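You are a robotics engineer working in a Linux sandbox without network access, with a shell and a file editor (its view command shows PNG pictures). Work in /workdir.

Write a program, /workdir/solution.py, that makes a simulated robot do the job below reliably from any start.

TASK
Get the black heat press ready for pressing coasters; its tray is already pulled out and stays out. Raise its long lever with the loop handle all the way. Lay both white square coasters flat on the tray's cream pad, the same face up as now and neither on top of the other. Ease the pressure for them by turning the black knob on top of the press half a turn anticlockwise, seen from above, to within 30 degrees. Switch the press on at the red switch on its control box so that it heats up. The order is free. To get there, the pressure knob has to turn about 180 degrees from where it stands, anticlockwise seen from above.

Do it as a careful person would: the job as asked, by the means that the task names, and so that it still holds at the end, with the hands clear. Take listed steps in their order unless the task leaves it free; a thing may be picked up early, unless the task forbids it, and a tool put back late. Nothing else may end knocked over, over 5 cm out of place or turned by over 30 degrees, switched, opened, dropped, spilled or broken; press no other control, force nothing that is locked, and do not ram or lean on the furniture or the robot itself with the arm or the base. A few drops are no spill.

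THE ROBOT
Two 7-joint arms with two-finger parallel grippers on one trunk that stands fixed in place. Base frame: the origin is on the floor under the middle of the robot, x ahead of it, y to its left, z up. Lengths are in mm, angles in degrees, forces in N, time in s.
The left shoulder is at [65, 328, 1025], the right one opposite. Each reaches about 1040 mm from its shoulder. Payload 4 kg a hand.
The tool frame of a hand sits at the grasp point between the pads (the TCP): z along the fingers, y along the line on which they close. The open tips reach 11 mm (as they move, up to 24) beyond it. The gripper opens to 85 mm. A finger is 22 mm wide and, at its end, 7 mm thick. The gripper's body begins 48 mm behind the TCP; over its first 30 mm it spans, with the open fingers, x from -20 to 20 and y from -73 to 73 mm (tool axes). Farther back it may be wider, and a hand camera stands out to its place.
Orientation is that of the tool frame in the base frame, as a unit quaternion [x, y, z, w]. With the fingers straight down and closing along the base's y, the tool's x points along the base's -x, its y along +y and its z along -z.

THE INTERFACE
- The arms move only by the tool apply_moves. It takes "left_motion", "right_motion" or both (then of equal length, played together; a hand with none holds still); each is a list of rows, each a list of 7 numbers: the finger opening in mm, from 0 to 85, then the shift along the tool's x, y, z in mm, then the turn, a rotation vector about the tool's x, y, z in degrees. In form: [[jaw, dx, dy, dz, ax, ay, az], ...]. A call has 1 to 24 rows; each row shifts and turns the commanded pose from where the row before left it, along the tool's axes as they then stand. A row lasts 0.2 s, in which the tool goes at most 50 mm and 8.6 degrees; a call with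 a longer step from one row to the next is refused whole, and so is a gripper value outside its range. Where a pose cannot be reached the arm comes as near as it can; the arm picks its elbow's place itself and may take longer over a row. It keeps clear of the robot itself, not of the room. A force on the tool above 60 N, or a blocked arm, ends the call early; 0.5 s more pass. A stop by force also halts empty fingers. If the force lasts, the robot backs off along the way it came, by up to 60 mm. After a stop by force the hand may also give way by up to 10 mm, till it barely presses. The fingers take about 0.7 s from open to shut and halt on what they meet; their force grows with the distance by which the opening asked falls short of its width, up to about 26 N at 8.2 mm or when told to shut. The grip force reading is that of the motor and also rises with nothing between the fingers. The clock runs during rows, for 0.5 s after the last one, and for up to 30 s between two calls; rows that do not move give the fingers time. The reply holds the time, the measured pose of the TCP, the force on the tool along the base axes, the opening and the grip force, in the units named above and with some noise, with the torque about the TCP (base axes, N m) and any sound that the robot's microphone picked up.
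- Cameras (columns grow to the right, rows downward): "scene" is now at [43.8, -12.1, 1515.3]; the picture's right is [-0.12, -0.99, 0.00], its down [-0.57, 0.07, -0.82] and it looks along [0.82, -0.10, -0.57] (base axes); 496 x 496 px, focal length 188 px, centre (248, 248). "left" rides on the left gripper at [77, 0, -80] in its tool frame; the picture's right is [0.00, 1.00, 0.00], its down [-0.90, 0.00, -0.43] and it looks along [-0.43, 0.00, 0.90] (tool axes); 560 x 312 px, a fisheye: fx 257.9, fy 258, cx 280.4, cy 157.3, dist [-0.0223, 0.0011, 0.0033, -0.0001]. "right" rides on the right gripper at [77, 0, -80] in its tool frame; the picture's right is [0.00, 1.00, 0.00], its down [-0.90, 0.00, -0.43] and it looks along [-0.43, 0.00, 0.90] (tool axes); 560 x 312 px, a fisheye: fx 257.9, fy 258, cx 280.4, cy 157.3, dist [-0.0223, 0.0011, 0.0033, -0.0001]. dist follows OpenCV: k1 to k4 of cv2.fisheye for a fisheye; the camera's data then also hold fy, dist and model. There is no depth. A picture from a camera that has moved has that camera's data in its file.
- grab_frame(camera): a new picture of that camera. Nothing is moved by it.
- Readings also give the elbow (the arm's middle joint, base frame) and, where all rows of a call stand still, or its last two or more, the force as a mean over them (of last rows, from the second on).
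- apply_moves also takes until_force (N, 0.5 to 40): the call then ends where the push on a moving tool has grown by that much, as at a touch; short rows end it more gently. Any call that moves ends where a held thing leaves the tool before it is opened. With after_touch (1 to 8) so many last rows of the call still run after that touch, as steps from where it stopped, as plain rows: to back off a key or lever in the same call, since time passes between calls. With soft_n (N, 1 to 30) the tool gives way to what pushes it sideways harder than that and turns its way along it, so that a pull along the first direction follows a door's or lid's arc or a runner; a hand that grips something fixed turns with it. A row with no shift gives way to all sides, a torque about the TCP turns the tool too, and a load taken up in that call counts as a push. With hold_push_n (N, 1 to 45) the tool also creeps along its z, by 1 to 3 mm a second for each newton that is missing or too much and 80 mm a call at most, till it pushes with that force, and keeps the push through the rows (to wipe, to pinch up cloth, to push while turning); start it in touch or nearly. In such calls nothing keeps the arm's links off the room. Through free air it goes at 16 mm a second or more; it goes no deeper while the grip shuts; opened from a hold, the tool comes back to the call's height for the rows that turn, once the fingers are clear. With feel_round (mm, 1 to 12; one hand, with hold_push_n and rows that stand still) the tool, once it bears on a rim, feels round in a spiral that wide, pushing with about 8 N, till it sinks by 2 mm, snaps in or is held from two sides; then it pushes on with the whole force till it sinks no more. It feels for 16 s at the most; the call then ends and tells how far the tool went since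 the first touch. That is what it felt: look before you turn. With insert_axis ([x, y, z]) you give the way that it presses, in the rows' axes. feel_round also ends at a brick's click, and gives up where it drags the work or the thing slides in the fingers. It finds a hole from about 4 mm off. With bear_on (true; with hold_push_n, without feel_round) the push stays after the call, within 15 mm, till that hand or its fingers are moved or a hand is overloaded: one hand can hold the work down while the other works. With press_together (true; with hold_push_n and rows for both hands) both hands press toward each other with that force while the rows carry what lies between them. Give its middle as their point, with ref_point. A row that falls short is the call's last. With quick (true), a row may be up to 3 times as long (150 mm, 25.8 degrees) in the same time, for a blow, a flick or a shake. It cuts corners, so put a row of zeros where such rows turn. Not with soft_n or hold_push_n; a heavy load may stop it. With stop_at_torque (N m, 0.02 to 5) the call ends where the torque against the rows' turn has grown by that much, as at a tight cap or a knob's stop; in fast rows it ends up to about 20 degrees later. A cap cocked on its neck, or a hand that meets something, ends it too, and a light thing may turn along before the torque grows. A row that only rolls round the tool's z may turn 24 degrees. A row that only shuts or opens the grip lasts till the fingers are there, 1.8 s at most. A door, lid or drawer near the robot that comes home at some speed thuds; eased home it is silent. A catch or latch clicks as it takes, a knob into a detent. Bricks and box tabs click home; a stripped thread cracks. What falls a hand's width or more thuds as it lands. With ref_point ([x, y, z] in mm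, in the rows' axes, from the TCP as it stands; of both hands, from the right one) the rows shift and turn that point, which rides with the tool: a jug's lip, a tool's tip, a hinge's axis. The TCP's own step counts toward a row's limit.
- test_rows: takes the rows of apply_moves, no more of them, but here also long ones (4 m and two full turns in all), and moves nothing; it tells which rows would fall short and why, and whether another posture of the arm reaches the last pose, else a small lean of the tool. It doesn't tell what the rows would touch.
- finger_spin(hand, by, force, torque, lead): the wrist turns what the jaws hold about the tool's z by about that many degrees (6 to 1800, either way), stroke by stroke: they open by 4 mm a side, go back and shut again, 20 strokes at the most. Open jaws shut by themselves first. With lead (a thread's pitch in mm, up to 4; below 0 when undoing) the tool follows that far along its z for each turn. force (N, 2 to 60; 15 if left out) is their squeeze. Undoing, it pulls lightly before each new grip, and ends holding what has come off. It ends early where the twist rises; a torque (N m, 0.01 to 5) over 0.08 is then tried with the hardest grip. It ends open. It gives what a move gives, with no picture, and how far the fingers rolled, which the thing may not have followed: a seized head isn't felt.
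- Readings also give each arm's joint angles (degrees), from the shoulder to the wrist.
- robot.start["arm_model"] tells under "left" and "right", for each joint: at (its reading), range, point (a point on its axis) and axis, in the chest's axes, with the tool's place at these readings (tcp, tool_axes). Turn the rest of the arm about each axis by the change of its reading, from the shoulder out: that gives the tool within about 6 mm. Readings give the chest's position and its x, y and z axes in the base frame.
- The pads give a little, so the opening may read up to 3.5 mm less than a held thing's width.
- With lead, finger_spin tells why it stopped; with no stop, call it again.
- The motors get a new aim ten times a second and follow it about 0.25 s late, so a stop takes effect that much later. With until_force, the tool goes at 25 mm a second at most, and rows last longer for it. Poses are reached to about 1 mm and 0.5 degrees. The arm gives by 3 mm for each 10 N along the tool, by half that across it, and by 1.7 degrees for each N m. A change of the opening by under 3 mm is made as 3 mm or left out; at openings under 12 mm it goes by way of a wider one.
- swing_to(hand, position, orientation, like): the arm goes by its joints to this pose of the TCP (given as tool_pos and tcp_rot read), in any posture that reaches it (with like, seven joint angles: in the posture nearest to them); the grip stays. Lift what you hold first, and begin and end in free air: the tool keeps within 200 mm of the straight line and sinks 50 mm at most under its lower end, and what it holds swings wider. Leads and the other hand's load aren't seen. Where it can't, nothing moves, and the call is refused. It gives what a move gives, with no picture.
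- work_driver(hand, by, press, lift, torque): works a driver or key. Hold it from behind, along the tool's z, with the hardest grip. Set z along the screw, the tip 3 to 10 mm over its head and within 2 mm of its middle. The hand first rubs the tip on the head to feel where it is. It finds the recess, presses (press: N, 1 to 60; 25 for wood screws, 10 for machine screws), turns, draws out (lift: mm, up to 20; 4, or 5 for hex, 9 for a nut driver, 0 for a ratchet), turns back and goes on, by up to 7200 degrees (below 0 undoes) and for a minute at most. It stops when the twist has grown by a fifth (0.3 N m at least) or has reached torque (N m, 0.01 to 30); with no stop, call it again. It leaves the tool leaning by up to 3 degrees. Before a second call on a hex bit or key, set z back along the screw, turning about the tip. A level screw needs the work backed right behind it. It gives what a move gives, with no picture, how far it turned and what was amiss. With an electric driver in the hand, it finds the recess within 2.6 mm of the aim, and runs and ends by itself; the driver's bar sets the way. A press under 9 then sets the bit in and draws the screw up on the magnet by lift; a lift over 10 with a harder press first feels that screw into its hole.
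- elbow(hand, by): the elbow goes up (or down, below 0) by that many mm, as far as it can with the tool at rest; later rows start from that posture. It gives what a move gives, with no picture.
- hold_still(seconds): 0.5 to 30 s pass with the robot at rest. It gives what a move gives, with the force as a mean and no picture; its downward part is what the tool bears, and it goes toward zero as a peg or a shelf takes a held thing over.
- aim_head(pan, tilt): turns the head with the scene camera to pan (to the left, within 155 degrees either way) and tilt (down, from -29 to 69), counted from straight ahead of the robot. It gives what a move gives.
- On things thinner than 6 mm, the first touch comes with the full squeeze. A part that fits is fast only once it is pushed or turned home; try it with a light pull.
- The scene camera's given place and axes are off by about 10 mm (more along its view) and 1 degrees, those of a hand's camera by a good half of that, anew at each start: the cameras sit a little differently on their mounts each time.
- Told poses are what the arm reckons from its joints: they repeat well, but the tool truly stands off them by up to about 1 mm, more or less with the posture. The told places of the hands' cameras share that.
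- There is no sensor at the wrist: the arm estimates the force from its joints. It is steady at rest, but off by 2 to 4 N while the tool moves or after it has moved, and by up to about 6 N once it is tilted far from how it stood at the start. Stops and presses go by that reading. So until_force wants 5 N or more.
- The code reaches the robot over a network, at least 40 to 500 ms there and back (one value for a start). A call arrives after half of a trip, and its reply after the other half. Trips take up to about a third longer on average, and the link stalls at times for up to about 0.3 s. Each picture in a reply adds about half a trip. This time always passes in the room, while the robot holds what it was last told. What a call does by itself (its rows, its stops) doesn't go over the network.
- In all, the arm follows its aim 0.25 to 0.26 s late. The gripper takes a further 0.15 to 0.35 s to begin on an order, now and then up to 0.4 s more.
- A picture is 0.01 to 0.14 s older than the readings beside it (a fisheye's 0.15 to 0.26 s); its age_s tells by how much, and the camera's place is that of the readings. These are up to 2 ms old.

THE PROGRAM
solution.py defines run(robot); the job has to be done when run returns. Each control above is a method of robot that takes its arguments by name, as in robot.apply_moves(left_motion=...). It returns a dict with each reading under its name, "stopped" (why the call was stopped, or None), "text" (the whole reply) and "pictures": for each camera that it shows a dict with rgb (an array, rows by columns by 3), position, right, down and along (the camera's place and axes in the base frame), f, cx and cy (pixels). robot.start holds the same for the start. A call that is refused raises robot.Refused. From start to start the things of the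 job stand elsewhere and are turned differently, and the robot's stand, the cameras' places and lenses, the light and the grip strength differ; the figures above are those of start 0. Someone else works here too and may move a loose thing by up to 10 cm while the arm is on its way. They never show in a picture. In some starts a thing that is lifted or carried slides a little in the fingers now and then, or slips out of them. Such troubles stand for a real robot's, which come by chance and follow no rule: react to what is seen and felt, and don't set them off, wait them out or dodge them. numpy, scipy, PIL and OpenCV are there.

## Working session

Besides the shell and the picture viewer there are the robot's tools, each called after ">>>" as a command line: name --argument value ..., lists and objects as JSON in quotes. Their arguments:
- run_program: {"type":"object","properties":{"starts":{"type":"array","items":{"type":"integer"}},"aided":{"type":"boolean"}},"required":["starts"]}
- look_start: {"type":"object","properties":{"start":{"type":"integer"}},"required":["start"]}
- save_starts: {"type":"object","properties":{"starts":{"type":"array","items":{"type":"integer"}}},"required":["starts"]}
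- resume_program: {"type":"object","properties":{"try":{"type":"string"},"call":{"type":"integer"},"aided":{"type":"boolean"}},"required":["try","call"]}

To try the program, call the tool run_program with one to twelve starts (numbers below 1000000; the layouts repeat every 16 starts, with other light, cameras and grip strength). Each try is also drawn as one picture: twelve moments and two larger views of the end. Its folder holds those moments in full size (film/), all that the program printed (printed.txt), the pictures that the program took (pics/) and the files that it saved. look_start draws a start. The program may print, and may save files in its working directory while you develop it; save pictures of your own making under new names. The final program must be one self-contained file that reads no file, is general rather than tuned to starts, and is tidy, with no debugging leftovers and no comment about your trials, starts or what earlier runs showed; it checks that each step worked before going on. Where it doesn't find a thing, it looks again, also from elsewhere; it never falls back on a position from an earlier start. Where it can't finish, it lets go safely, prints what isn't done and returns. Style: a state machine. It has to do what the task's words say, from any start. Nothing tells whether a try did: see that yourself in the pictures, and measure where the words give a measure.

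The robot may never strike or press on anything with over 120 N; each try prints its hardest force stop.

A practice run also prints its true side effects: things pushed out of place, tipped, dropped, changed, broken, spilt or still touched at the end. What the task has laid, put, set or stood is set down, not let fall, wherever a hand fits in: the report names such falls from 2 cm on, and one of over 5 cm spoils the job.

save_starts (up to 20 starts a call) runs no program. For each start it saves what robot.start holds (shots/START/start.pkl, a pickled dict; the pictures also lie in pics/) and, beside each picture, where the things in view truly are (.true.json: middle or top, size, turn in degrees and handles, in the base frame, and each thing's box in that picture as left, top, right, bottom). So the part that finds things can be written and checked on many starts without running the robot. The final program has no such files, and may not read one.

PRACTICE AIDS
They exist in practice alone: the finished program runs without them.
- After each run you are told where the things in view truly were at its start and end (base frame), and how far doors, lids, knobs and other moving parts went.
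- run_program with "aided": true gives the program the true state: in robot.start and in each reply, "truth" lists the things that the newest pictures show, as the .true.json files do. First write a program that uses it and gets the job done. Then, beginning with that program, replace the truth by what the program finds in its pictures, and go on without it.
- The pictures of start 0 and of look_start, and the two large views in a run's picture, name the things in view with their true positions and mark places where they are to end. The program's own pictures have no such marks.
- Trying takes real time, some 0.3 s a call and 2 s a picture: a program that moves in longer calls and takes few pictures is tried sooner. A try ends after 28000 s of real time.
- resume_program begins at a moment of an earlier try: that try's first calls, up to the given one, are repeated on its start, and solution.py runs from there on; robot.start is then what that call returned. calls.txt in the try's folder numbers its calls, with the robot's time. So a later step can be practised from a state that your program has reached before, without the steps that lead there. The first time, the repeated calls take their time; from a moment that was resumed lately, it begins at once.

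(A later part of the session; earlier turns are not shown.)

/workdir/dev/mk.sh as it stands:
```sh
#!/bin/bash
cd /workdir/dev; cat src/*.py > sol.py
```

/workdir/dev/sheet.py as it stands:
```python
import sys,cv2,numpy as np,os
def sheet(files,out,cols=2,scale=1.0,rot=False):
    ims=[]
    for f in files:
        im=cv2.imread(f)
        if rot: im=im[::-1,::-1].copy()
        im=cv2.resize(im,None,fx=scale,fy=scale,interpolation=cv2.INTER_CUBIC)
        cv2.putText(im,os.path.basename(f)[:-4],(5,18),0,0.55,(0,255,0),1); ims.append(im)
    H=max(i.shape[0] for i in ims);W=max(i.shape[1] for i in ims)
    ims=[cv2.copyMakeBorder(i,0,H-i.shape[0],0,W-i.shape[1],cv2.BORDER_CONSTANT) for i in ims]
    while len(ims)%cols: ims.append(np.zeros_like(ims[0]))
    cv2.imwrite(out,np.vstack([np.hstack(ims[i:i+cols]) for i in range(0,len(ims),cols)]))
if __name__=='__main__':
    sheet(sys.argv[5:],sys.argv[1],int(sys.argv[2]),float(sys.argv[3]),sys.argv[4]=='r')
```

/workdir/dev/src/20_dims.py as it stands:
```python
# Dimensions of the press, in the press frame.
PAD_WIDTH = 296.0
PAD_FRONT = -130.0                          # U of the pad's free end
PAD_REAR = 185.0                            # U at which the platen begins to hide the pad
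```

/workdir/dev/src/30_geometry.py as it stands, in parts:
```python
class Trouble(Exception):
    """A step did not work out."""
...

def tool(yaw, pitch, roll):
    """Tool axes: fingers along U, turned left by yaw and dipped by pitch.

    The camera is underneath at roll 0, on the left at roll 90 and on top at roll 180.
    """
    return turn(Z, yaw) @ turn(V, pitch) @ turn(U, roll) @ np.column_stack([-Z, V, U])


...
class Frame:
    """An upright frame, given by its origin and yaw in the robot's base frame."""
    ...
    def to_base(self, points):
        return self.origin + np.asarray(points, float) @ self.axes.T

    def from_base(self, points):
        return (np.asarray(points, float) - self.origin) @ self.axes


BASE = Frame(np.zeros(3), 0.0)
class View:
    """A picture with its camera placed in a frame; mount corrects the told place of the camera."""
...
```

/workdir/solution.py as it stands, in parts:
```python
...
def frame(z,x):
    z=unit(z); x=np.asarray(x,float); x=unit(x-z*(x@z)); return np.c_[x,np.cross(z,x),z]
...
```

```bash
cd /workdir/dev; cat > src/70_hand.py <<'E'

# ---------------------------------------------------------------------------- the hand

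class Hand:
    """The right hand, moved and read in the press frame."""

    def __init__(self, robot):
        self.robot = robot
        self.reply = robot.start
        self.frame = BASE
        self.mount = np.zeros(6)
        self.jaw = OPEN

    @property
    def position(self):
        return self.frame.from_base(self.reply["right_tool_pos"])

    @property
    def axes(self):
        return self.frame.axes.T @ Rotation.from_quat(self.reply["right_tcp_rot"]).as_matrix()

    @property
    def gap(self):
        return self.reply["right_finger_gap"]

    def rows(self, poses, step, degrees=8.0):
        """Rows that lead through the poses in straight lines."""
        position, axes, rows = self.position, self.axes, []
        for goal, goal_axes in poses:
            shift = np.asarray(goal, float) - position
            twist = Rotation.from_matrix(axes.T @ goal_axes).as_rotvec()
            count = int(max(np.linalg.norm(shift) / step, np.degrees(np.linalg.norm(twist)) / degrees)) + 1
            for _ in range(count):
                rows.append([self.jaw, *(shift @ axes / count).tolist(), *np.degrees(twist / count).tolist()])
                axes = axes @ Rotation.from_rotvec(twist / count).as_matrix()
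            position = position + shift
        return rows

    def still(self, count):
        return [[self.jaw, 0, 0, 0, 0, 0, 0]] * count

    def play(self, rows, **options):
        """Plays rows; tells whether they were stopped early."""
        for first in range(0, len(rows), 24):
            self.reply = self.robot.apply_moves(right_motion=rows[first:first + 24], **options)
            if self.reply["stopped"]:
                return True
        return False

    def follow(self, poses, step=40.0, jaw=None):
        """Moves through the poses, expecting nothing in the way."""
        self.jaw = self.jaw if jaw is None else jaw
        if self.play(self.rows(poses, step) + self.still(1)):
            raise Trouble("the hand was stopped on its way: " + self.reply["stopped"])

    def go(self, position, axes=None, step=40.0, jaw=None):
        """Moves through free air, and makes sure that the hand got there."""
        axes = self.axes if axes is None else axes
        for _ in range(3):
            self.follow([(position, axes)], step, jaw)
            miss = np.linalg.norm(self.position - position)
            if miss < 1.8 and angle_between(self.axes, axes) < 1.0:
                return
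        if miss > 6.0:
            raise Trouble("a pose is out of reach")

    def swing(self, position, axes, posture):
        """Goes by the joints to a pose, in the posture nearest to the given one."""
        self.reply = self.robot.swing_to(
            hand="right", position=self.frame.to_base(position).tolist(),
            orientation=Rotation.from_matrix(self.frame.axes @ axes).as_quat().tolist(), like=list(posture))
        if self.reply["stopped"]:
            raise Trouble("the arm was stopped on its way: " + self.reply["stopped"])

    def grip(self, jaw):
        self.jaw = jaw
        self.play(self.still(1))

    def look(self):
        return View(self.robot.grab_frame(camera="right")["pictures"]["right"], self.frame, self.mount)
E
cat >> src/20_dims.py <<'E'
OPEN = 85.0
E
python3 - <<'E'
s=open('/workdir/dev/src/30_geometry.py').read()
s=s.replace('''def tool(yaw''','''def angle_between(axes, other):
    return np.degrees(Rotation.from_matrix(axes.T @ other).magnitude())


def tool(yaw''')
open('/workdir/dev/src/30_geometry.py','w').write(s)
E
cat > c1.py <<'E'

np.set_printoptions(precision=1,suppress=True,linewidth=200)
def show(h,tag):
    extra=[x for x in h.reply['text'].split('\n') if not x.startswith(('left_','right_','chest','head','time_s','pictures')) and 'joints allow' not in x]
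    print(tag,h.reply['time_s'],h.position,h.reply['right_joint angles'],h.frame.from_base(h.reply['right_elbow']),extra)
def run(robot):
    h=Hand(robot)
    t=[t for t in robot.start['truth'] if t['name']=='heat press pad'][0] if isinstance(robot.start['truth'],list) else None
    if t is None: print(robot.start['truth']); return
    h.frame=Frame(np.array(t['top'],float),44.6)
    h.swing((30,45,300),tool(0,80,90),(-28,40,-75,80,40,86,95)); show(h,'v1'); h.look()
    for p,o in [((-20,0,130),(0,90,10)),((-20,-15,110),(0,90,90)),((-60,-30,220),(0,85,180)),((-45,0,95),(0,60,180)),((50,0,190),(0,40,180))]:
        h.go(p,tool(*o)); show(h,'v'); h.look()
    h.go((60,-60,218),tool(-35,30,110)); show(h,'disp'); h.look()
    h.go((60,-170,150),tool(-12,15,90)); show(h,'sw'); h.look()
    h.go((60,100,220),tool(-10,70,90)); show(h,'via')
    h.go((150,200,150),tool(-5,80,90)); show(h,'niche'); h.look()
    h.go((170,240,38),tool(-5,90,90)); show(h,'niche'); h.look()
    h.go((130,200,220),tool(-5,60,90)); show(h,'via')
    h.swing((230,205,313),tool(0,0,95),(-10,85,-100,125,160,65,15)); show(h,'lever'); h.look()
    K=np.array([375,-218,336.]); R=tool(-45,20,180)
    h.go((200,150,400),tool(0,20,120)); show(h,'via')
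    h.swing(K-R[:,2]*70+Z*20,R,(0,65,-74,60,120,50,-60)); show(h,'knob'); h.look()
E
./mk.sh; cat sol.py c1.py > ../solution.py
```

```text
(no output)
```

>>> run_program --starts '[2]' --aided true

```text
start 2: the program ran to its end; ended at 50 s after 27 calls; force stops 0; side effects: press lever was not taken as far as it goes; picture: runs/014_start2/film.png
truly, at the start (base frame, mm): heat press lever middle [669.0, 134.0, 1115.0], turned to -0.0 degrees (shut 0.0, open 75.0); blank coaster middle [498.0, 150.0, 722.0], turned -44.0 degrees; heat press pad top [514.0, -243.0, 812.0], turned -45.0 degrees; blank coaster middle [544.0, 35.0, 722.0], turned -45.0 degrees; pressure knob middle [934.0, -135.0, 1145.0], turned to -0.0 degrees (shut -270.0, open 270.0); red power switch middle [803.0, -257.0, 937.0], turned to -0.0 degrees (shut 0.0, open 22.0); pearl vinyl roll middle [509.0, 436.0, 1018.0], turned -45.0 degrees; opal vinyl roll middle [547.0, 400.0, 1021.0], turned -45.0 degrees; roll end cap middle [378.0, 304.0, 908.0], turned -45.0 degrees; pale vinyl roll middle [505.0, 433.0, 965.0], turned -45.0 degrees; roll end cap middle [416.0, 269.0, 909.0], turned -45.0 degrees; roll end cap middle [520.0, 176.0, 1027.0], turned -45.0 degrees; bronze vinyl roll middle [542.0, 396.0, 965.0], turned -45.0 degrees; satin black vinyl roll middle [598.0, 337.0, 1027.0], turned -45.0 degrees; roll end cap middle [511.0, 171.0, 973.0], turned -45.0 degrees; roll end cap middle [471.0, 209.0, 917.0], turned -45.0 degrees
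truly, at the end (base frame, mm): heat press lever middle [669.0, 134.0, 1115.0], turned to -0.0 degrees (shut 0.0, open 75.0); blank coaster middle [498.0, 150.0, 722.0], turned -44.0 degrees; heat press pad top [514.0, -243.0, 812.0], turned -45.0 degrees; blank coaster middle [544.0, 35.0, 722.0], turned -45.0 degrees; pressure knob middle [934.0, -135.0, 1145.0], turned to -0.0 degrees (shut -270.0, open 270.0); red power switch middle [803.0, -257.0, 937.0], turned to -0.0 degrees (shut 0.0, open 22.0); heat press swing arm middle [872.0, -72.0, 1054.0], turned to -0.0 degrees (shut 0.0, open 46.0); lifting collar middle [934.0, -135.0, 1028.0], slid to -0.0 (shut -4.0, open 4.0); pearl vinyl roll middle [509.0, 436.0, 1018.0], turned -45.0 degrees; opal vinyl roll middle [547.0, 400.0, 1021.0], turned -45.0 degrees; roll end cap middle [378.0, 304.0, 908.0], turned -45.0 degrees; toggle link middle [781.0, 20.0, 1050.0], turned to -0.0 degrees (shut -3.0, open 140.0); pale vinyl roll middle [505.0, 433.0, 965.0], turned -45.0 degrees; roll end cap middle [416.0, 269.0, 909.0], turned -45.0 degrees; heat press start key middle [780.0, -188.0, 979.0], slid to -0.0 (shut 0.0, open 2.0); roll end cap middle [532.0, 188.0, 1027.0], turned -45.0 degrees
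truly, parts that move: heat press lever turns from 0 (shut) to 75 (open) degrees: -0 at the start, -0 to -0 on the way, -0 at the end; pressure knob turns from -270 (shut) to 270 (open) degrees: -0 at the start, -0 to -0 on the way, -0 at the end; red power switch turns from 0 (shut) to 22 (open) degrees: -0 at the start, -0 to -0 on the way, -0 at the end; heat press tray slides from 0 (shut) to 310 (open) mm: 310 at the start, 310 to 310 on the way, 310 at the end; heat press start key slides from 0 (shut) to 2 (open) mm: -0 at the start, -0 to -0 on the way, -0 at the end; heat press plus key slides from 0 (shut) to 2 (open) mm: -0 at the start, -0 to -0 on the way, -0 at the end; heat press minus key slides from 0 (shut) to 2 (open) mm: -0 at the start, -0 to -0 on the way, -0 at the end; heat press swing arm turns from 0 (shut) to 46 (open) degrees: -0 at the start, -0 to -0 on the way, -0 at the end
v1 7.3 [ 30.3  45.  300.1] [-30.4, 34.2, -82.6, 76.9, 34.4, 86.8, 88.6] [-334.8   30.9  563.9] []
v 10.8 [-20.2   0.4 130. ] [-33.1, 57.6, -90.5, 93.9, 57.6, 88.4, 154.0] [-321.2  -89.   442.9] []
v 14.0 [-19.6 -15.4 110. ] [-32.1, 48.2, -73.2, 94.2, 47.8, 74.7, 84.9] [-322.8  -46.7  498.1] []
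v 17.6 [-60.3 -30.  220.5] [-39.7, 25.8, -60.0, 89.8, 20.8, 72.9, 22.2] [-374.8   78.8  594. ] []
v 19.7 [-45.3   0.5  94.2] [-60.3, 41.6, -75.8, 123.9, 50.5, 26.3, -0.1] [-465.1   -6.1  532.2] []
v 21.7 [ 50.5   0.4 190.2] [-60.6, 41.7, -81.4, 120.1, 48.9, 12.9, -1.2] [-466.7   -6.2  531.1] []
disp 24.9 [ 59.4 -60.3 217.7] [20.6, 12.2, 14.5, 131.4, 10.5, -23.8, 59.6] [-304.9  214.9  624.2] []
sw 27.1 [  60.5 -169.8  149.5] [-20.4, 42.3, 3.6, 116.8, 62.2, -66.1, 69.5] [-269.4   -2.6  524. ] []
via 31.1 [ 60.  100.3 220.9] [59.8, 11.8, 45.7, 102.7, 160.7, -50.9, -61.9] [-294.6  273.7  624.2] []
niche 32.8 [149.5 200.2 149.5] [63.2, 31.5, 39.6, 87.2, 155.5, -59.8, -68.7] [-170.5  321.2  570. ] []
niche 34.8 [170.9 239.6  37.5] [62.0, 47.2, 36.0, 79.9, 150.6, -62.3, -71.7] [-85.3 343.8 496.1] []
via 37.0 [129.1 200.6 220.9] [75.3, 12.8, 46.1, 106.3, 157.9, -36.4, -68.2] [-296.2  300.8  622. ] []
lever 43.3 [229.9 204.8 312.9] [-12.9, 51.6, -75.4, 128.5, 172.9, 63.7, -42.1] [-218.3  -23.3  479. ] []
via 45.7 [199.8 149.7 400.5] [-41.1, 18.4, -81.8, 108.9, 121.5, 2.5, -42.9] [-386.3  129.5  613.8] []
knob 49.4 [ 328.5 -171.7  379.6] [-7.9, 53.8, -73.7, 65.3, 115.2, 56.7, -73.2] [-187.8  -15.6  466. ] []
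```

```bash
cd /workdir; python3 dev/sheet.py dev/a.png 3 1 n $(ls runs/014_start2/pics/*right.png | tail -n +2); cat runs/006_start0/printed.txt | cut -c1-260
```

```text
start t 0.0 p [-164.7   82.8 1129.1] z [0.0, 0.0, -1.0] F [0. 0. 0.] T [0.0, 0.0, 0.0] gap 85.2 0.1 q [116.9, -42.0, 60.0, 92.7, 37.4, 107.4, 128.2] el [-461.2   39.3 1341. ] stop None []
swing t 8.1 p [  -0.1  100.4 1129.7] z [0.26, -0.05, -0.97] F [-0.1  1.1  0.1] T [-0.25, 0.1, 0.07] gap 85.2 0.0 q [-40.6, 39.9, -104.8, 84.8, 45.5, 89.5, 137.9] el [-375.6   40.6 1351.2] stop None []
swing t 17.5 p [ 230.4  205.3 1125.1] z [1.0, -0.0, -0.0] F [-0.1 -0.6 -0.7] T [-0.19, -0.42, 0.0] gap 85.2 0.0 q [-22.2, 59.7, -82.6, 126.3, 174.4, 56.5, -32.6] el [-252.6  -28.4 1242.2] stop None []
mv t 19.3 p [ 251.5  204.6 1118.5] z [1.0, 0.0, 0.0] F [-0.1 -0.4 -0.9] T [-0.39, -0.33, 0.12] gap 55.2 0.1 q [-20.2, 62.7, -82.1, 123.0, 175.4, 55.1, -31.0] el [-236.4  -33.3 1223.9] stop None []
mv t 21.4 p [ 322.1  205.7 1119.5] z [1.0, -0.0, -0.0] F [ 0.4 -0.8 -1.9] T [-0.14, -0.45, 0.19] gap 55.2 0.2 q [-12.7, 64.4, -79.1, 110.4, 174.7, 49.8, -29.1] el [-190.   -15.8 1212. ] stop None []
grip t 23.2 p [ 322.2  204.8 1119.4] z [1.0, -0.0, -0.0] F [ 0.8  0.4 -2. ] T [-0.1, -0.48, 0.0] gap 28.1 0.1 q [-12.8, 64.5, -79.1, 110.4, 174.7, 49.7, -29.1] el [-190.5  -16.7 1211.8] stop None []
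lev10 t 24.8 p [ 322.   198.9 1155. ] z [1.0, 0.0, 0.0] F [ 1.5  2.4 -4.8] T [-0.19, -0.43, -0.39] gap 28.8 2.0 q [-14.8, 63.5, -84.4, 108.4, 169.1, 46.4, -33.4] el [-203.4  -20.9 1217.9] stop None []
lev20 t 26.3 p [ 321.8  187.2 1185.9] z [1.0, 0.0, -0.0] F [ 2.   3.4 -7.5] T [-0.41, -0.16, -0.2] gap 29.6 3.4 q [-16.9, 62.4, -89.0, 105.5, 161.8, 42.3, -37.1] el [-218.7  -23.9 1225.8] stop None []
lev30 t 27.8 p [ 321.6  167.6 1220.5] z [1.0, -0.0, 0.0] F [ 1.3  2.9 -6.6] T [-0.41, -0.17, -0.09] gap 29.6 3.0 q [-19.1, 61.7, -93.1, 101.9, 155.7, 38.6, -40.1] el [-232.9  -28.4 1229.9] stop None []
lev40 t 29.3 p [ 322.   145.4 1246.2] z [1.0, 0.01, -0.0] F [-1.2  3.4 -7.6] T [-0.36, -0.32, 0.05] gap 29.6 2.9 q [-21.5, 61.3, -96.1, 97.7, 148.1, 33.3, -42.4] el [-247.1  -32.5 1233.1] stop None []
lev50 t 30.8 p [ 322.2  117.7 1269.6] z [1.0, -0.0, 0.0] F [ 2.2  4.3 -4. ] T [-0.19, 0.01, -0.09] gap 29.1 2.5 q [-23.3, 61.3, -98.3, 93.6, 141.6, 29.9, -44.5] el [-258.3  -37.  1232. ] stop None []
lev60 t 32.4 p [ 322.    86.7 1287.4] z [1.0, -0.01, -0.0] F [ 1.   4.2 -5.1] T [-0.31, -0.1, -0.02] gap 29.1 2.9 q [-25.3, 59.7, -97.9, 88.7, 132.5, 24.4, -46.7] el [-272.3  -35.8 1241.8] stop None []
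lev70 t 33.9 p [ 322.4   52.6 1300.4] z [1.0, 0.0, -0.0] F [ 1.   4.7 -3.4] T [-0.19, -0.15, -0.14] gap 29.1 3.0 q [-27.2, 58.7, -96.0, 83.5, 121.1, 17.6, -46.1] el [-285.1  -35.5 1248.9] stop None []
end t 37.2 p [ 321.7   31.7 1304.5] z [1.0, 0.01, 0.0] F [-0.4  3.7 -2.3] T [-0.22, -0.31, -0.11] gap 28.8 1.5 q [-28.3, 57.7, -93.3, 80.3, 110.1, 12.5, -45.8] el [-292.4  -32.9 1255. ] stop stopped in row 11 (right hand): the force on the tool changed by as m
hold t 38.9 p [ 321.4   31.7 1304.6] z [1.0, -0.0, -0.0] F [ 1.9  2.9 -2.8] T [-0.19, -0.45, 0.14] gap 29.1 1.8 q [-28.0, 58.5, -95.0, 80.8, 113.3, 15.1, -48.1] el [-290.2  -36.5 1249.9] stop None []
grip t 40.6 p [ 321.5   29.2 1302.5] z [1.0, -0.0, -0.0] F [-0.3 -0.6 -2.6] T [-0.24, -0.57, 0.23] gap 55.2 0.1 q [-28.1, 59.0, -95.2, 80.8, 113.7, 15.1, -48.6] el [-290.3  -37.9 1247. ] stop None []
mv t 41.9 p [ 201.5   30.3 1302.4] z [1.0, -0.0, 0.0] F [ 0.8  0.8 -1.6] T [-0.04, -0.42, -0.05] gap 55.2 0.2 q [-46.8, 59.2, -106.4, 98.7, 115.5, 17.4, -53.4] el [-405.8  -51.5 1246. ] stop None []
swing t 45.9 p [ 307.2 -149.5 1193.2] z [0.69, -0.68, -0.26] F [ 0.6  0.1 -0.7] T [-0.3, -0.09, 0.12] gap 55.2 0.0 q [-14.6, 63.1, -90.4, 71.7, 132.9, 63.5, -72.5] el [-204.1  -19.  1221. ] stop None []
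grip t 47.4 p [ 307.  -149.7 1194.4] z [0.68, -0.68, -0.26] F [-0.6 -0.6 -0.1] T [-0.11, -0.24, 0.19] gap 85.2 0.1 q [-14.6, 63.0, -90.4, 71.6, 132.8, 63.4, -72.4] el [-204.   -18.9 1222.1] stop None []
mv t 49.0 p [ 340.1 -184.1 1180. ] z [0.68, -0.68, -0.26] F [ 0.8  0.6 -1.7] T [-0.33, -0.01, 0.04] gap 85.2 0.0 q [-10.7, 66.4, -88.7, 61.2, 133.5, 57.9, -67.2] el [-176.3  -15.  1199.2] stop None []
mv t 50.9 p [ 372.  -214.1 1151.5] z [0.68, -0.68, -0.26] F [-0.4 -0.6 -0.6] T [-0.13, 0.08, 0.33] gap 85.2 0.0 q [-6.9, 70.1, -86.2, 51.3, 134.0, 51.5, -64.5] el [-148.1   -7.8 1174.1] stop None []
grip t 53.2 p [ 372.2 -213.5 1151.7] z [0.68, -0.68, -0.26] F [-0.4  1.6 -1.9] T [-0.24, -0.1, 0.2] gap 68.0 25.0 q [-6.8, 70.0, -86.2, 51.3, 134.0, 51.6, -64.6] el [-148.1   -7.8 1174.1] stop None []
kn10 t 54.7 p [ 372.2 -214.7 1152. ] z [0.79, -0.55, -0.27] F [ 2.9  1.1 -1.9] T [-0.41, 0.24, -0.09] gap 66.8 22.9 q [-12.4, 71.2, -90.5, 53.1, 126.0, 42.2, -52.0] el [-178.5  -32.9 1166. ] stop None []
kn20 t 55.8 p [ 370.3 -214.5 1152.3] z [0.88, -0.41, -0.25] F [ 5.8  0.5 -0.5] T [-0.39, -0.14, -0.25] gap 66.0 20.9 q [-16.9, 72.4, -92.2, 52.4, 110.8, 32.2, -34.0] el [-203.7  -49.9 1158. ] stop None []
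kn30 t 57.7 p [ 368.9 -215.4 1152.5] z [0.93, -0.25, -0.26] F [-2.1  0.8  0.6] T [-0.37, -0.04, 0.25] gap 65.6 24.9 q [-17.8, 75.7, -99.9, 45.0, 84.9, 32.1, 1.7] el [-207.4  -59.2 1135. ] stop None []
grip t 59.4 p [ 369.6 -215.9 1150.9] z [0.94, -0.24, -0.26] F [ 0.7 -0.1 -1.3] T [-0.25, -0.35, 0.0] gap 85.2 0.0 q [-17.9, 76.0, -100.0, 45.1, 84.9, 31.6, 1.6] el [-207.9  -60.  1133.1] stop None []
```

View /workdir/dev/a.png

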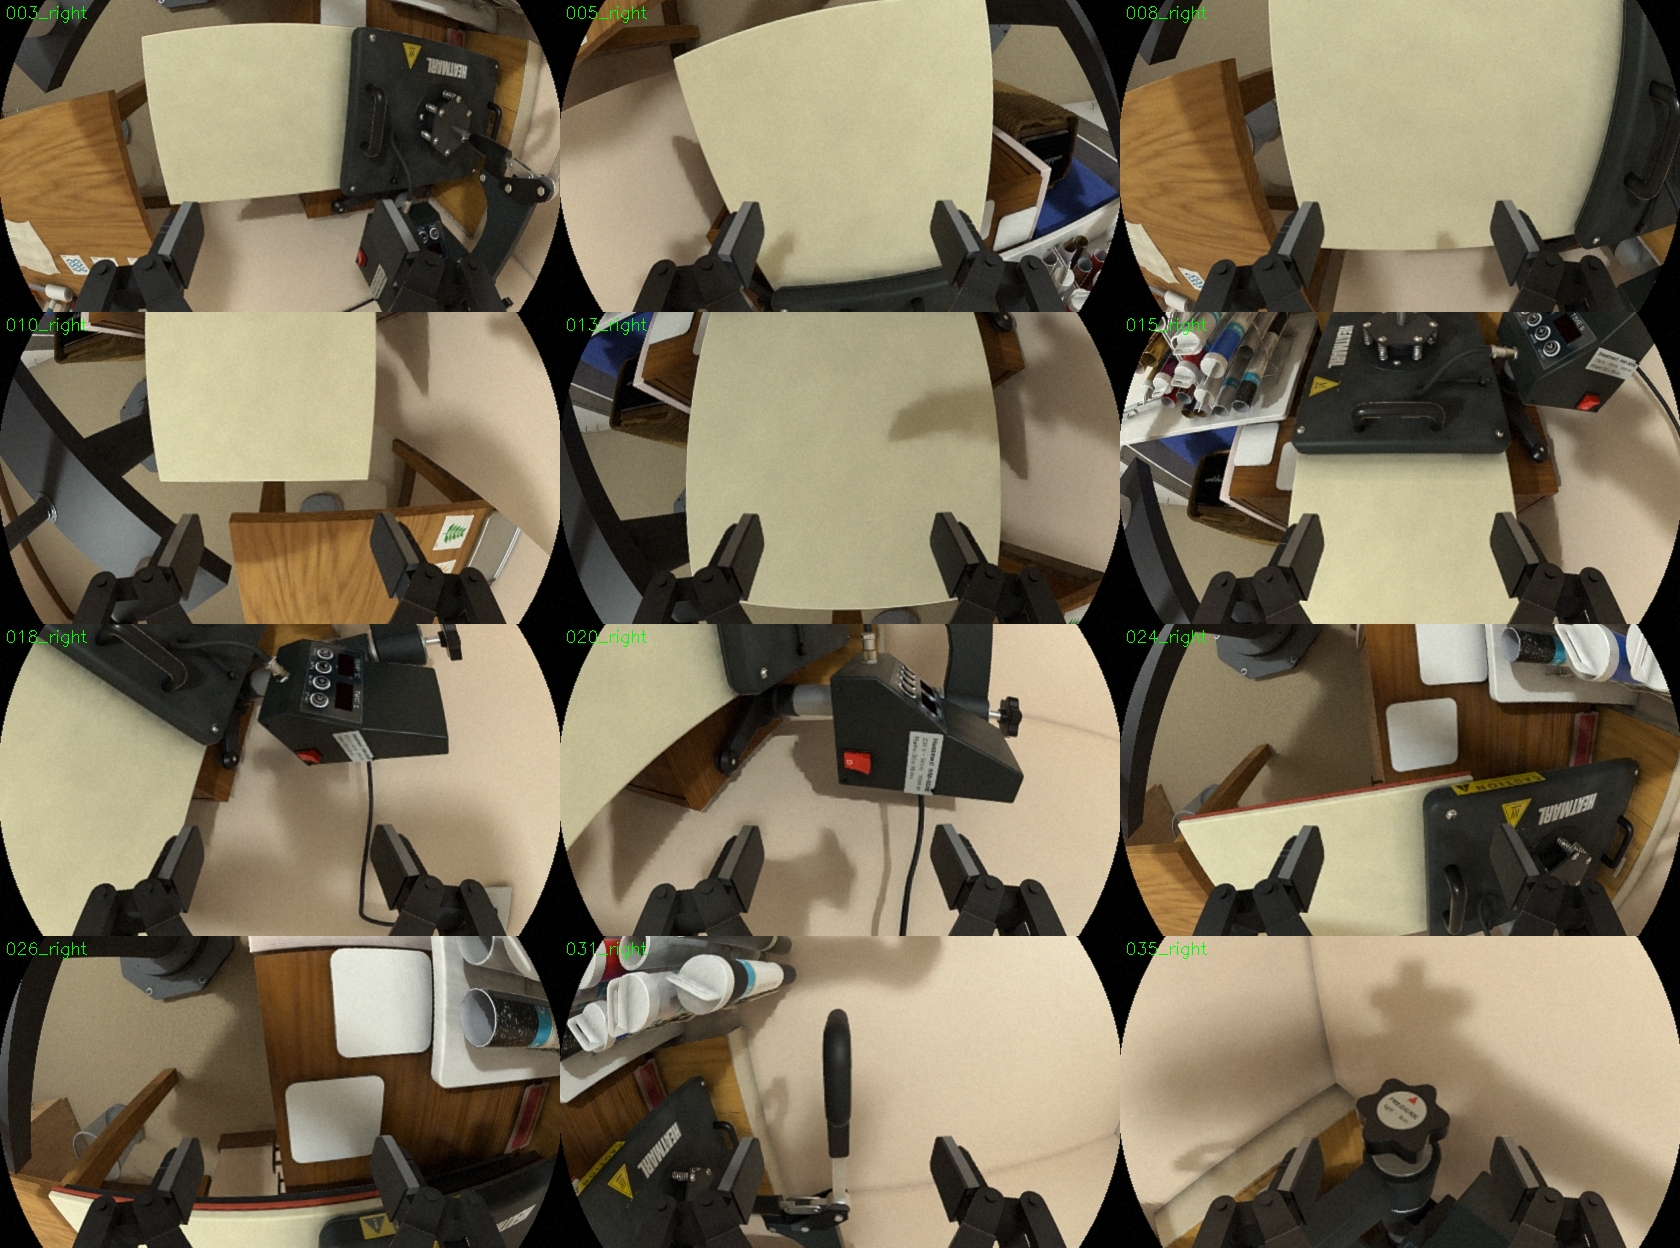

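```bash
cd /workdir/dev; python3 - <<'E'
s=open('c1.py').read()
s=s.replace("""    h.go((60,-60,218),tool(-35,30,110)); show(h,'disp'); h.look()
    h.go((60,-170,150),tool(-12,15,90)); show(h,'sw'); h.look()
    h.go((60,100,220),tool(-10,70,90)); show(h,'via')
    h.go((150,200,150),tool(-5,80,90)); show(h,'niche'); h.look()
    h.go((170,240,38),tool(-5,90,90)); show(h,'niche'); h.look()
""","""    h.go((60,100,200),tool(-10,70,90)); show(h,'via')
    h.go((165,245,85),tool(-5,90,90)); show(h,'niche'); h.look()
    h.go((150,240,10),tool(-5,80,90)); show(h,'niche'); h.look()
""")
s+="""    h.go((200,-80,400),tool(-35,30,150)); show(h,'via')
    h.go((80,-80,218),tool(-35,30,110)); show(h,'disp'); h.look()
    h.go((100,-200,140),tool(-12,15,90)); show(h,'sw'); h.look()
"""
open('c1.py','w').write(s)
E
cat sol.py c1.py > ../solution.py
```

```text
(no output)
```

>>> run_program --starts '[16,17,19,20,21,22,23,24,25,26,27,28]' --aided true

```text
start 16: the program ran to its end; ended at 55 s after 29 calls; force stops 0; side effects: press lever was not taken as far as it goes; picture: runs/015_start16/film.png
truly, at the start (base frame, mm): heat press lever middle [704.0, 98.0, 1115.0], turned to -0.0 degrees (shut 0.0, open 75.0); blank coaster middle [509.0, 78.0, 722.0], turned -45.0 degrees; heat press pad top [549.0, -278.0, 812.0], turned -45.0 degrees; blank coaster middle [624.0, 28.0, 722.0], turned -41.0 degrees; pressure knob middle [969.0, -170.0, 1145.0], turned to -0.0 degrees (shut -270.0, open 270.0); red power switch middle [839.0, -292.0, 937.0], turned to -0.0 degrees (shut 0.0, open 22.0); pearl vinyl roll middle [545.0, 401.0, 1018.0], turned -45.0 degrees; roll end cap middle [413.0, 269.0, 908.0], turned -45.0 degrees; opal vinyl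 roll middle [582.0, 365.0, 1021.0], turned -45.0 degrees; pale vinyl roll middle [541.0, 398.0, 965.0], turned -45.0 degrees; roll end cap middle [451.0, 233.0, 909.0], turned -45.0 degrees; bronze vinyl roll middle [577.0, 361.0, 965.0], turned -45.0 degrees; glitter gold vinyl roll middle [529.0, 385.0, 908.0], turned -45.0 degrees; satin black vinyl roll middle [634.0, 302.0, 1027.0], turned -45.0 degrees; roll end cap middle [555.0, 140.0, 1027.0], turned -45.0 degrees; glitter purple vinyl roll middle [567.0, 350.0, 909.0], turned -45.0 degrees
truly, at the end (base frame, mm): heat press lever middle [704.0, 98.0, 1115.0], turned to -0.0 degrees (shut 0.0, open 75.0); blank coaster middle [509.0, 78.0, 722.0], turned -45.0 degrees; heat press pad top [549.0, -278.0, 812.0], turned -45.0 degrees; blank coaster middle [624.0, 28.0, 722.0], turned -41.0 degrees; pressure knob middle [969.0, -170.0, 1145.0], turned to -0.0 degrees (shut -270.0, open 270.0); red power switch middle [839.0, -292.0, 937.0], turned to -0.0 degrees (shut 0.0, open 22.0); heat press cord middle [806.0, -425.0, 1026.0]; heat press start key middle [815.0, -224.0, 979.0], slid to -0.0 (shut 0.0, open 2.0); heat press plus key middle [834.0, -205.0, 979.0], slid to -0.0 (shut 0.0, open 2.0); heat press minus key middle [852.0, -187.0, 979.0], slid to -0.0 (shut 0.0, open 2.0); heat press mode key middle [870.0, -169.0, 979.0], slid to -0.0 (shut 0.0, open 2.0); pearl vinyl roll middle [545.0, 401.0, 1018.0], turned -45.0 degrees; heater lead middle [779.0, -129.0, 881.0]; roll end cap middle [413.0, 269.0, 908.0], turned -45.0 degrees; opal vinyl roll middle [582.0, 365.0, 1021.0], turned -45.0 degrees; heat press middle [877.0, -79.0, 914.0], turned -45.0 degrees
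truly, parts that move: heat press lever turns from 0 (shut) to 75 (open) degrees: -0 at the start, -0 to -0 on the way, -0 at the end; pressure knob turns from -270 (shut) to 270 (open) degrees: -0 at the start, -0 to -0 on the way, -0 at the end; red power switch turns from 0 (shut) to 22 (open) degrees: -0 at the start, -0 to -0 on the way, -0 at the end; heat press tray slides from 0 (shut) to 310 (open) mm: 310 at the start, 310 to 310 on the way, 310 at the end; heat press start key slides from 0 (shut) to 2 (open) mm: -0 at the start, -0 to -0 on the way, -0 at the end; heat press plus key slides from 0 (shut) to 2 (open) mm: -0 at the start, -0 to -0 on the way, -0 at the end; tray runners slides from -2 (shut) to 160 (open) mm: 155 at the start, 155 to 155 on the way, 155 at the end; toggle link turns from -3 (shut) to 140 (open) degrees: -0 at the start, -0 to -0 on the way, -0 at the end
v1 7.3 [ 30.1  45.6 300. ] [-30.0, 34.5, -75.0, 71.4, 32.2, 87.3, 97.3] [-332.2   79.1  563.2] []
v 10.9 [-19.8  -1.1 130. ] [-35.0, 55.3, -83.5, 88.1, 55.2, 85.5, 164.9] [-333.6  -32.1  457. ] []
v 14.4 [-20.  -14.8 110.6] [-31.8, 47.4, -65.7, 87.6, 44.2, 74.4, 95.1] [-321.7    6.9  502. ] []
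v 18.2 [-60.  -30.5 220.3] [-37.0, 28.5, -52.5, 83.3, 20.2, 74.6, 28.7] [-363.5  111.4  585. ] []
v 20.4 [-44.6   1.   94.5] [-60.8, 44.4, -72.7, 116.6, 43.0, 30.0, 13.0] [-471.    29.1  516.8] []
v 22.5 [ 49.7   0.4 190.2] [-61.5, 46.7, -80.5, 113.6, 40.4, 17.9, 13.2] [-478.3   19.3  505.9] []
via 26.1 [ 60.1  99.4 200.3] [-35.0, 43.8, -90.1, 98.9, 53.8, 65.6, 60.6] [-344.5   22.3  521.1] []
niche 28.4 [164.9 244.8  84.4] [8.5, 58.6, -69.2, 74.5, 54.0, 81.5, 55.2] [-102.4   88.3  437. ] []
niche 30.2 [150.1 240.4  10.4] [2.2, 59.2, -66.1, 95.1, 66.8, 60.0, 41.8] [-126.9   57.6  432.9] []
via 32.9 [129.6 199.1 219.7] [-22.8, 39.8, -88.1, 102.0, 60.3, 55.5, 48.3] [-293.9   58.3  540. ] []
lever 39.1 [230.1 205.3 313.6] [-20.7, 78.8, -100.2, 126.3, 164.0, 62.2, -3.2] [-224.9  -73.   300.9] []
via 41.7 [200.1 150.2 399.5] [-31.9, 62.1, -118.1, 106.1, 104.2, 54.0, 8.0] [-313.7  -55.8  415.2] []
knob 46.3 [ 328.8 -171.2  380.2] [-9.3, 56.1, -74.0, 58.9, 113.0, 52.5, -66.5] [-189.    20.4  452. ] []
via 48.8 [199.  -80.5 400.2] [-32.1, 42.8, -88.4, 82.4, 89.6, 52.8, -26.3] [-331.1   30.3  526. ] []
disp 52.2 [ 80.4 -80.3 218.5] [-49.4, 48.1, -82.5, 119.2, 125.0, 44.2, -25.0] [-417.1   -1.5  497.9] []
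sw 54.6 [ 100.4 -200.   139.8] [-59.3, 79.8, -76.3, 97.2, 164.6, 2.6, 6.2] [-493.7  -91.9  293.9] []

start 17: the program ran to its end; ended at 52 s after 28 calls; force stops 0; side effects: press lever was not taken as far as it goes; picture: runs/015_start17/film.png
truly, at the start (base frame, mm): heat press lever middle [704.0, 98.0, 1115.0], turned to -0.0 degrees (shut 0.0, open 75.0); blank coaster middle [481.0, 65.0, 722.0], turned -48.0 degrees; heat press pad top [549.0, -279.0, 812.0], turned -45.0 degrees; blank coaster middle [606.0, 11.0, 722.0], turned 133.0 degrees; pressure knob middle [969.0, -170.0, 1145.0], turned to -0.0 degrees (shut -270.0, open 270.0); pearl vinyl roll middle [545.0, 401.0, 1018.0], turned -45.0 degrees; roll end cap middle [413.0, 269.0, 908.0], turned -45.0 degrees; opal vinyl roll middle [582.0, 365.0, 1021.0], turned -45.0 degrees; pale vinyl roll middle [541.0, 398.0, 965.0], turned -45.0 degrees; roll end cap middle [451.0, 233.0, 909.0], turned -45.0 degrees; bronze vinyl roll middle [577.0, 361.0, 965.0], turned -45.0 degrees; glitter gold vinyl roll middle [529.0, 385.0, 908.0], turned -45.0 degrees; satin black vinyl roll middle [634.0, 302.0, 1027.0], turned -45.0 degrees; roll end cap middle [555.0, 140.0, 1027.0], turned -45.0 degrees; glitter purple vinyl roll middle [567.0, 350.0, 909.0], turned -45.0 degrees; roll end cap middle [507.0, 174.0, 917.0], turned -45.0 degrees
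truly, at the end (base frame, mm): heat press lever middle [704.0, 98.0, 1115.0], turned to -0.0 degrees (shut 0.0, open 75.0); blank coaster middle [481.0, 65.0, 722.0], turned -48.0 degrees; heat press pad top [549.0, -279.0, 812.0], turned -45.0 degrees; blank coaster middle [606.0, 11.0, 722.0], turned 133.0 degrees; pressure knob middle [969.0, -170.0, 1145.0], turned to -0.0 degrees (shut -270.0, open 270.0); red power switch middle [839.0, -292.0, 937.0], turned to -0.0 degrees (shut 0.0, open 22.0); heat press cord middle [806.0, -425.0, 1026.0]; heat press start key middle [815.0, -224.0, 979.0], slid to -0.0 (shut 0.0, open 2.0); heat press plus key middle [834.0, -205.0, 979.0], slid to -0.0 (shut 0.0, open 2.0); heat press minus key middle [852.0, -187.0, 979.0], slid to -0.0 (shut 0.0, open 2.0); pearl vinyl roll middle [545.0, 401.0, 1018.0], turned -45.0 degrees; heat press mode key middle [871.0, -169.0, 979.0], slid to -0.0 (shut 0.0, open 2.0); roll end cap middle [413.0, 269.0, 908.0], turned -45.0 degrees; heater lead middle [779.0, -130.0, 881.0]; opal vinyl roll middle [582.0, 365.0, 1021.0], turned -45.0 degrees; heat press middle [877.0, -79.0, 914.0], turned -45.0 degrees
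truly, parts that move: heat press lever turns from 0 (shut) to 75 (open) degrees: -0 at the start, -0 to -0 on the way, -0 at the end; pressure knob turns from -270 (shut) to 270 (open) degrees: -0 at the start, -0 to -0 on the way, -0 at the end; red power switch turns from 0 (shut) to 22 (open) degrees: -0 at the start, -0 to -0 on the way, -0 at the end; heat press tray slides from 0 (shut) to 310 (open) mm: 310 at the start, 310 to 310 on the way, 310 at the end; heat press start key slides from 0 (shut) to 2 (open) mm: -0 at the start, -0 to -0 on the way, -0 at the end; heat press plus key slides from 0 (shut) to 2 (open) mm: -0 at the start, -0 to -0 on the way, -0 at the end; tray runners slides from -2 (shut) to 160 (open) mm: 155 at the start, 155 to 155 on the way, 155 at the end; toggle link turns from -3 (shut) to 140 (open) degrees: -0 at the start, -0 to -0 on the way, -0 at the end
v1 7.3 [ 29.5  44.9 300.1] [-30.7, 34.5, -75.6, 71.9, 32.4, 87.0, 97.3] [-335.    79.1  562.8] []
v 10.7 [-19.9   0.9 129.7] [-34.9, 55.4, -83.6, 88.1, 55.2, 85.8, 164.6] [-332.2  -31.9  457.2] []
v 14.0 [-19.5 -15.1 110.2] [-31.9, 47.4, -65.6, 87.6, 44.1, 74.1, 95.1] [-321.1    7.7  502. ] []
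v 17.6 [-60.1 -30.2 220.1] [-36.9, 28.5, -52.3, 83.3, 20.1, 74.7, 29.3] [-362.7  112.   585. ] []
v 19.7 [-45.5   0.6  94.7] [-60.9, 44.2, -72.6, 116.6, 43.0, 30.3, 13.0] [-470.5   31.3  519. ] []
v 21.8 [ 49.4  -0.8 190.6] [-61.9, 47.1, -80.7, 113.5, 40.2, 17.9, 13.5] [-480.2   18.6  503.9] []
via 25.3 [ 60.3 100.3 199.4] [-34.6, 43.8, -89.9, 98.8, 54.0, 66.0, 60.6] [-341.6   23.6  521.3] []
niche 27.6 [164.9 245.3  85.2] [7.9, 58.2, -69.0, 75.0, 53.3, 80.6, 55.8] [-106.    87.9  440.1] []
niche 29.2 [150.4 239.8  11. ] [2.3, 58.7, -65.4, 95.0, 66.0, 59.7, 42.5] [-126.3   60.1  436.1] []
via 31.7 [129.8 200.1 220.1] [-22.4, 39.5, -87.8, 101.6, 59.8, 55.9, 48.6] [-292.3   61.   542.1] []
lever 37.9 [230.2 205.  313.4] [-21.0, 78.6, -100.1, 126.3, 163.9, 62.0, -3.5] [-225.6  -72.3  301.9] []
via 40.4 [199.8 149.8 399.9] [-32.1, 62.2, -118.2, 106.4, 104.7, 54.0, 7.6] [-313.5  -56.   414.2] []
knob 45.0 [ 328.7 -171.4  380.2] [-9.5, 56.3, -74.5, 58.7, 112.9, 52.7, -65.8] [-188.9   20.7  451. ] []
via 47.2 [199.7 -80.1 399. ] [-32.1, 42.8, -88.2, 82.6, 89.7, 52.6, -27.0] [-330.3   30.9  526. ] []
disp 49.3 [ 79.8 -80.1 218. ] [-49.7, 48.3, -82.4, 119.6, 126.0, 44.0, -25.2] [-418.8   -1.6  498. ] []
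sw 51.5 [  99.5 -200.6  139.3] [-59.5, 79.8, -76.4, 97.3, 162.2, 2.7, 8.2] [-495.   -90.4  293. ] []

start 19: the program ran to its end; ended at 49 s after 28 calls; force stops 0; side effects: press lever was not taken as far as it goes; picture: runs/015_start19/film.png
truly, at the start (base frame, mm): heat press lever middle [704.0, 98.0, 1115.0], turned to -0.0 degrees (shut 0.0, open 75.0); blank coaster middle [506.0, 93.0, 722.0], turned 143.0 degrees; heat press pad top [549.0, -279.0, 812.0], turned -45.0 degrees; blank coaster middle [580.0, 0.0, 722.0], turned -45.0 degrees; pressure knob middle [969.0, -170.0, 1145.0], turned to -0.0 degrees (shut -270.0, open 270.0); red power switch middle [839.0, -292.0, 937.0], turned to -0.0 degrees (shut 0.0, open 22.0); pearl vinyl roll middle [545.0, 401.0, 1018.0], turned -45.0 degrees; roll end cap middle [413.0, 269.0, 908.0], turned -45.0 degrees; opal vinyl roll middle [582.0, 365.0, 1021.0], turned -45.0 degrees; pale vinyl roll middle [541.0, 398.0, 965.0], turned -45.0 degrees; roll end cap middle [451.0, 233.0, 909.0], turned -45.0 degrees; bronze vinyl roll middle [577.0, 361.0, 965.0], turned -45.0 degrees; glitter gold vinyl roll middle [529.0, 385.0, 908.0], turned -45.0 degrees; satin black vinyl roll middle [634.0, 302.0, 1027.0], turned -45.0 degrees; roll end cap middle [555.0, 140.0, 1027.0], turned -45.0 degrees; glitter purple vinyl roll middle [567.0, 350.0, 909.0], turned -45.0 degrees
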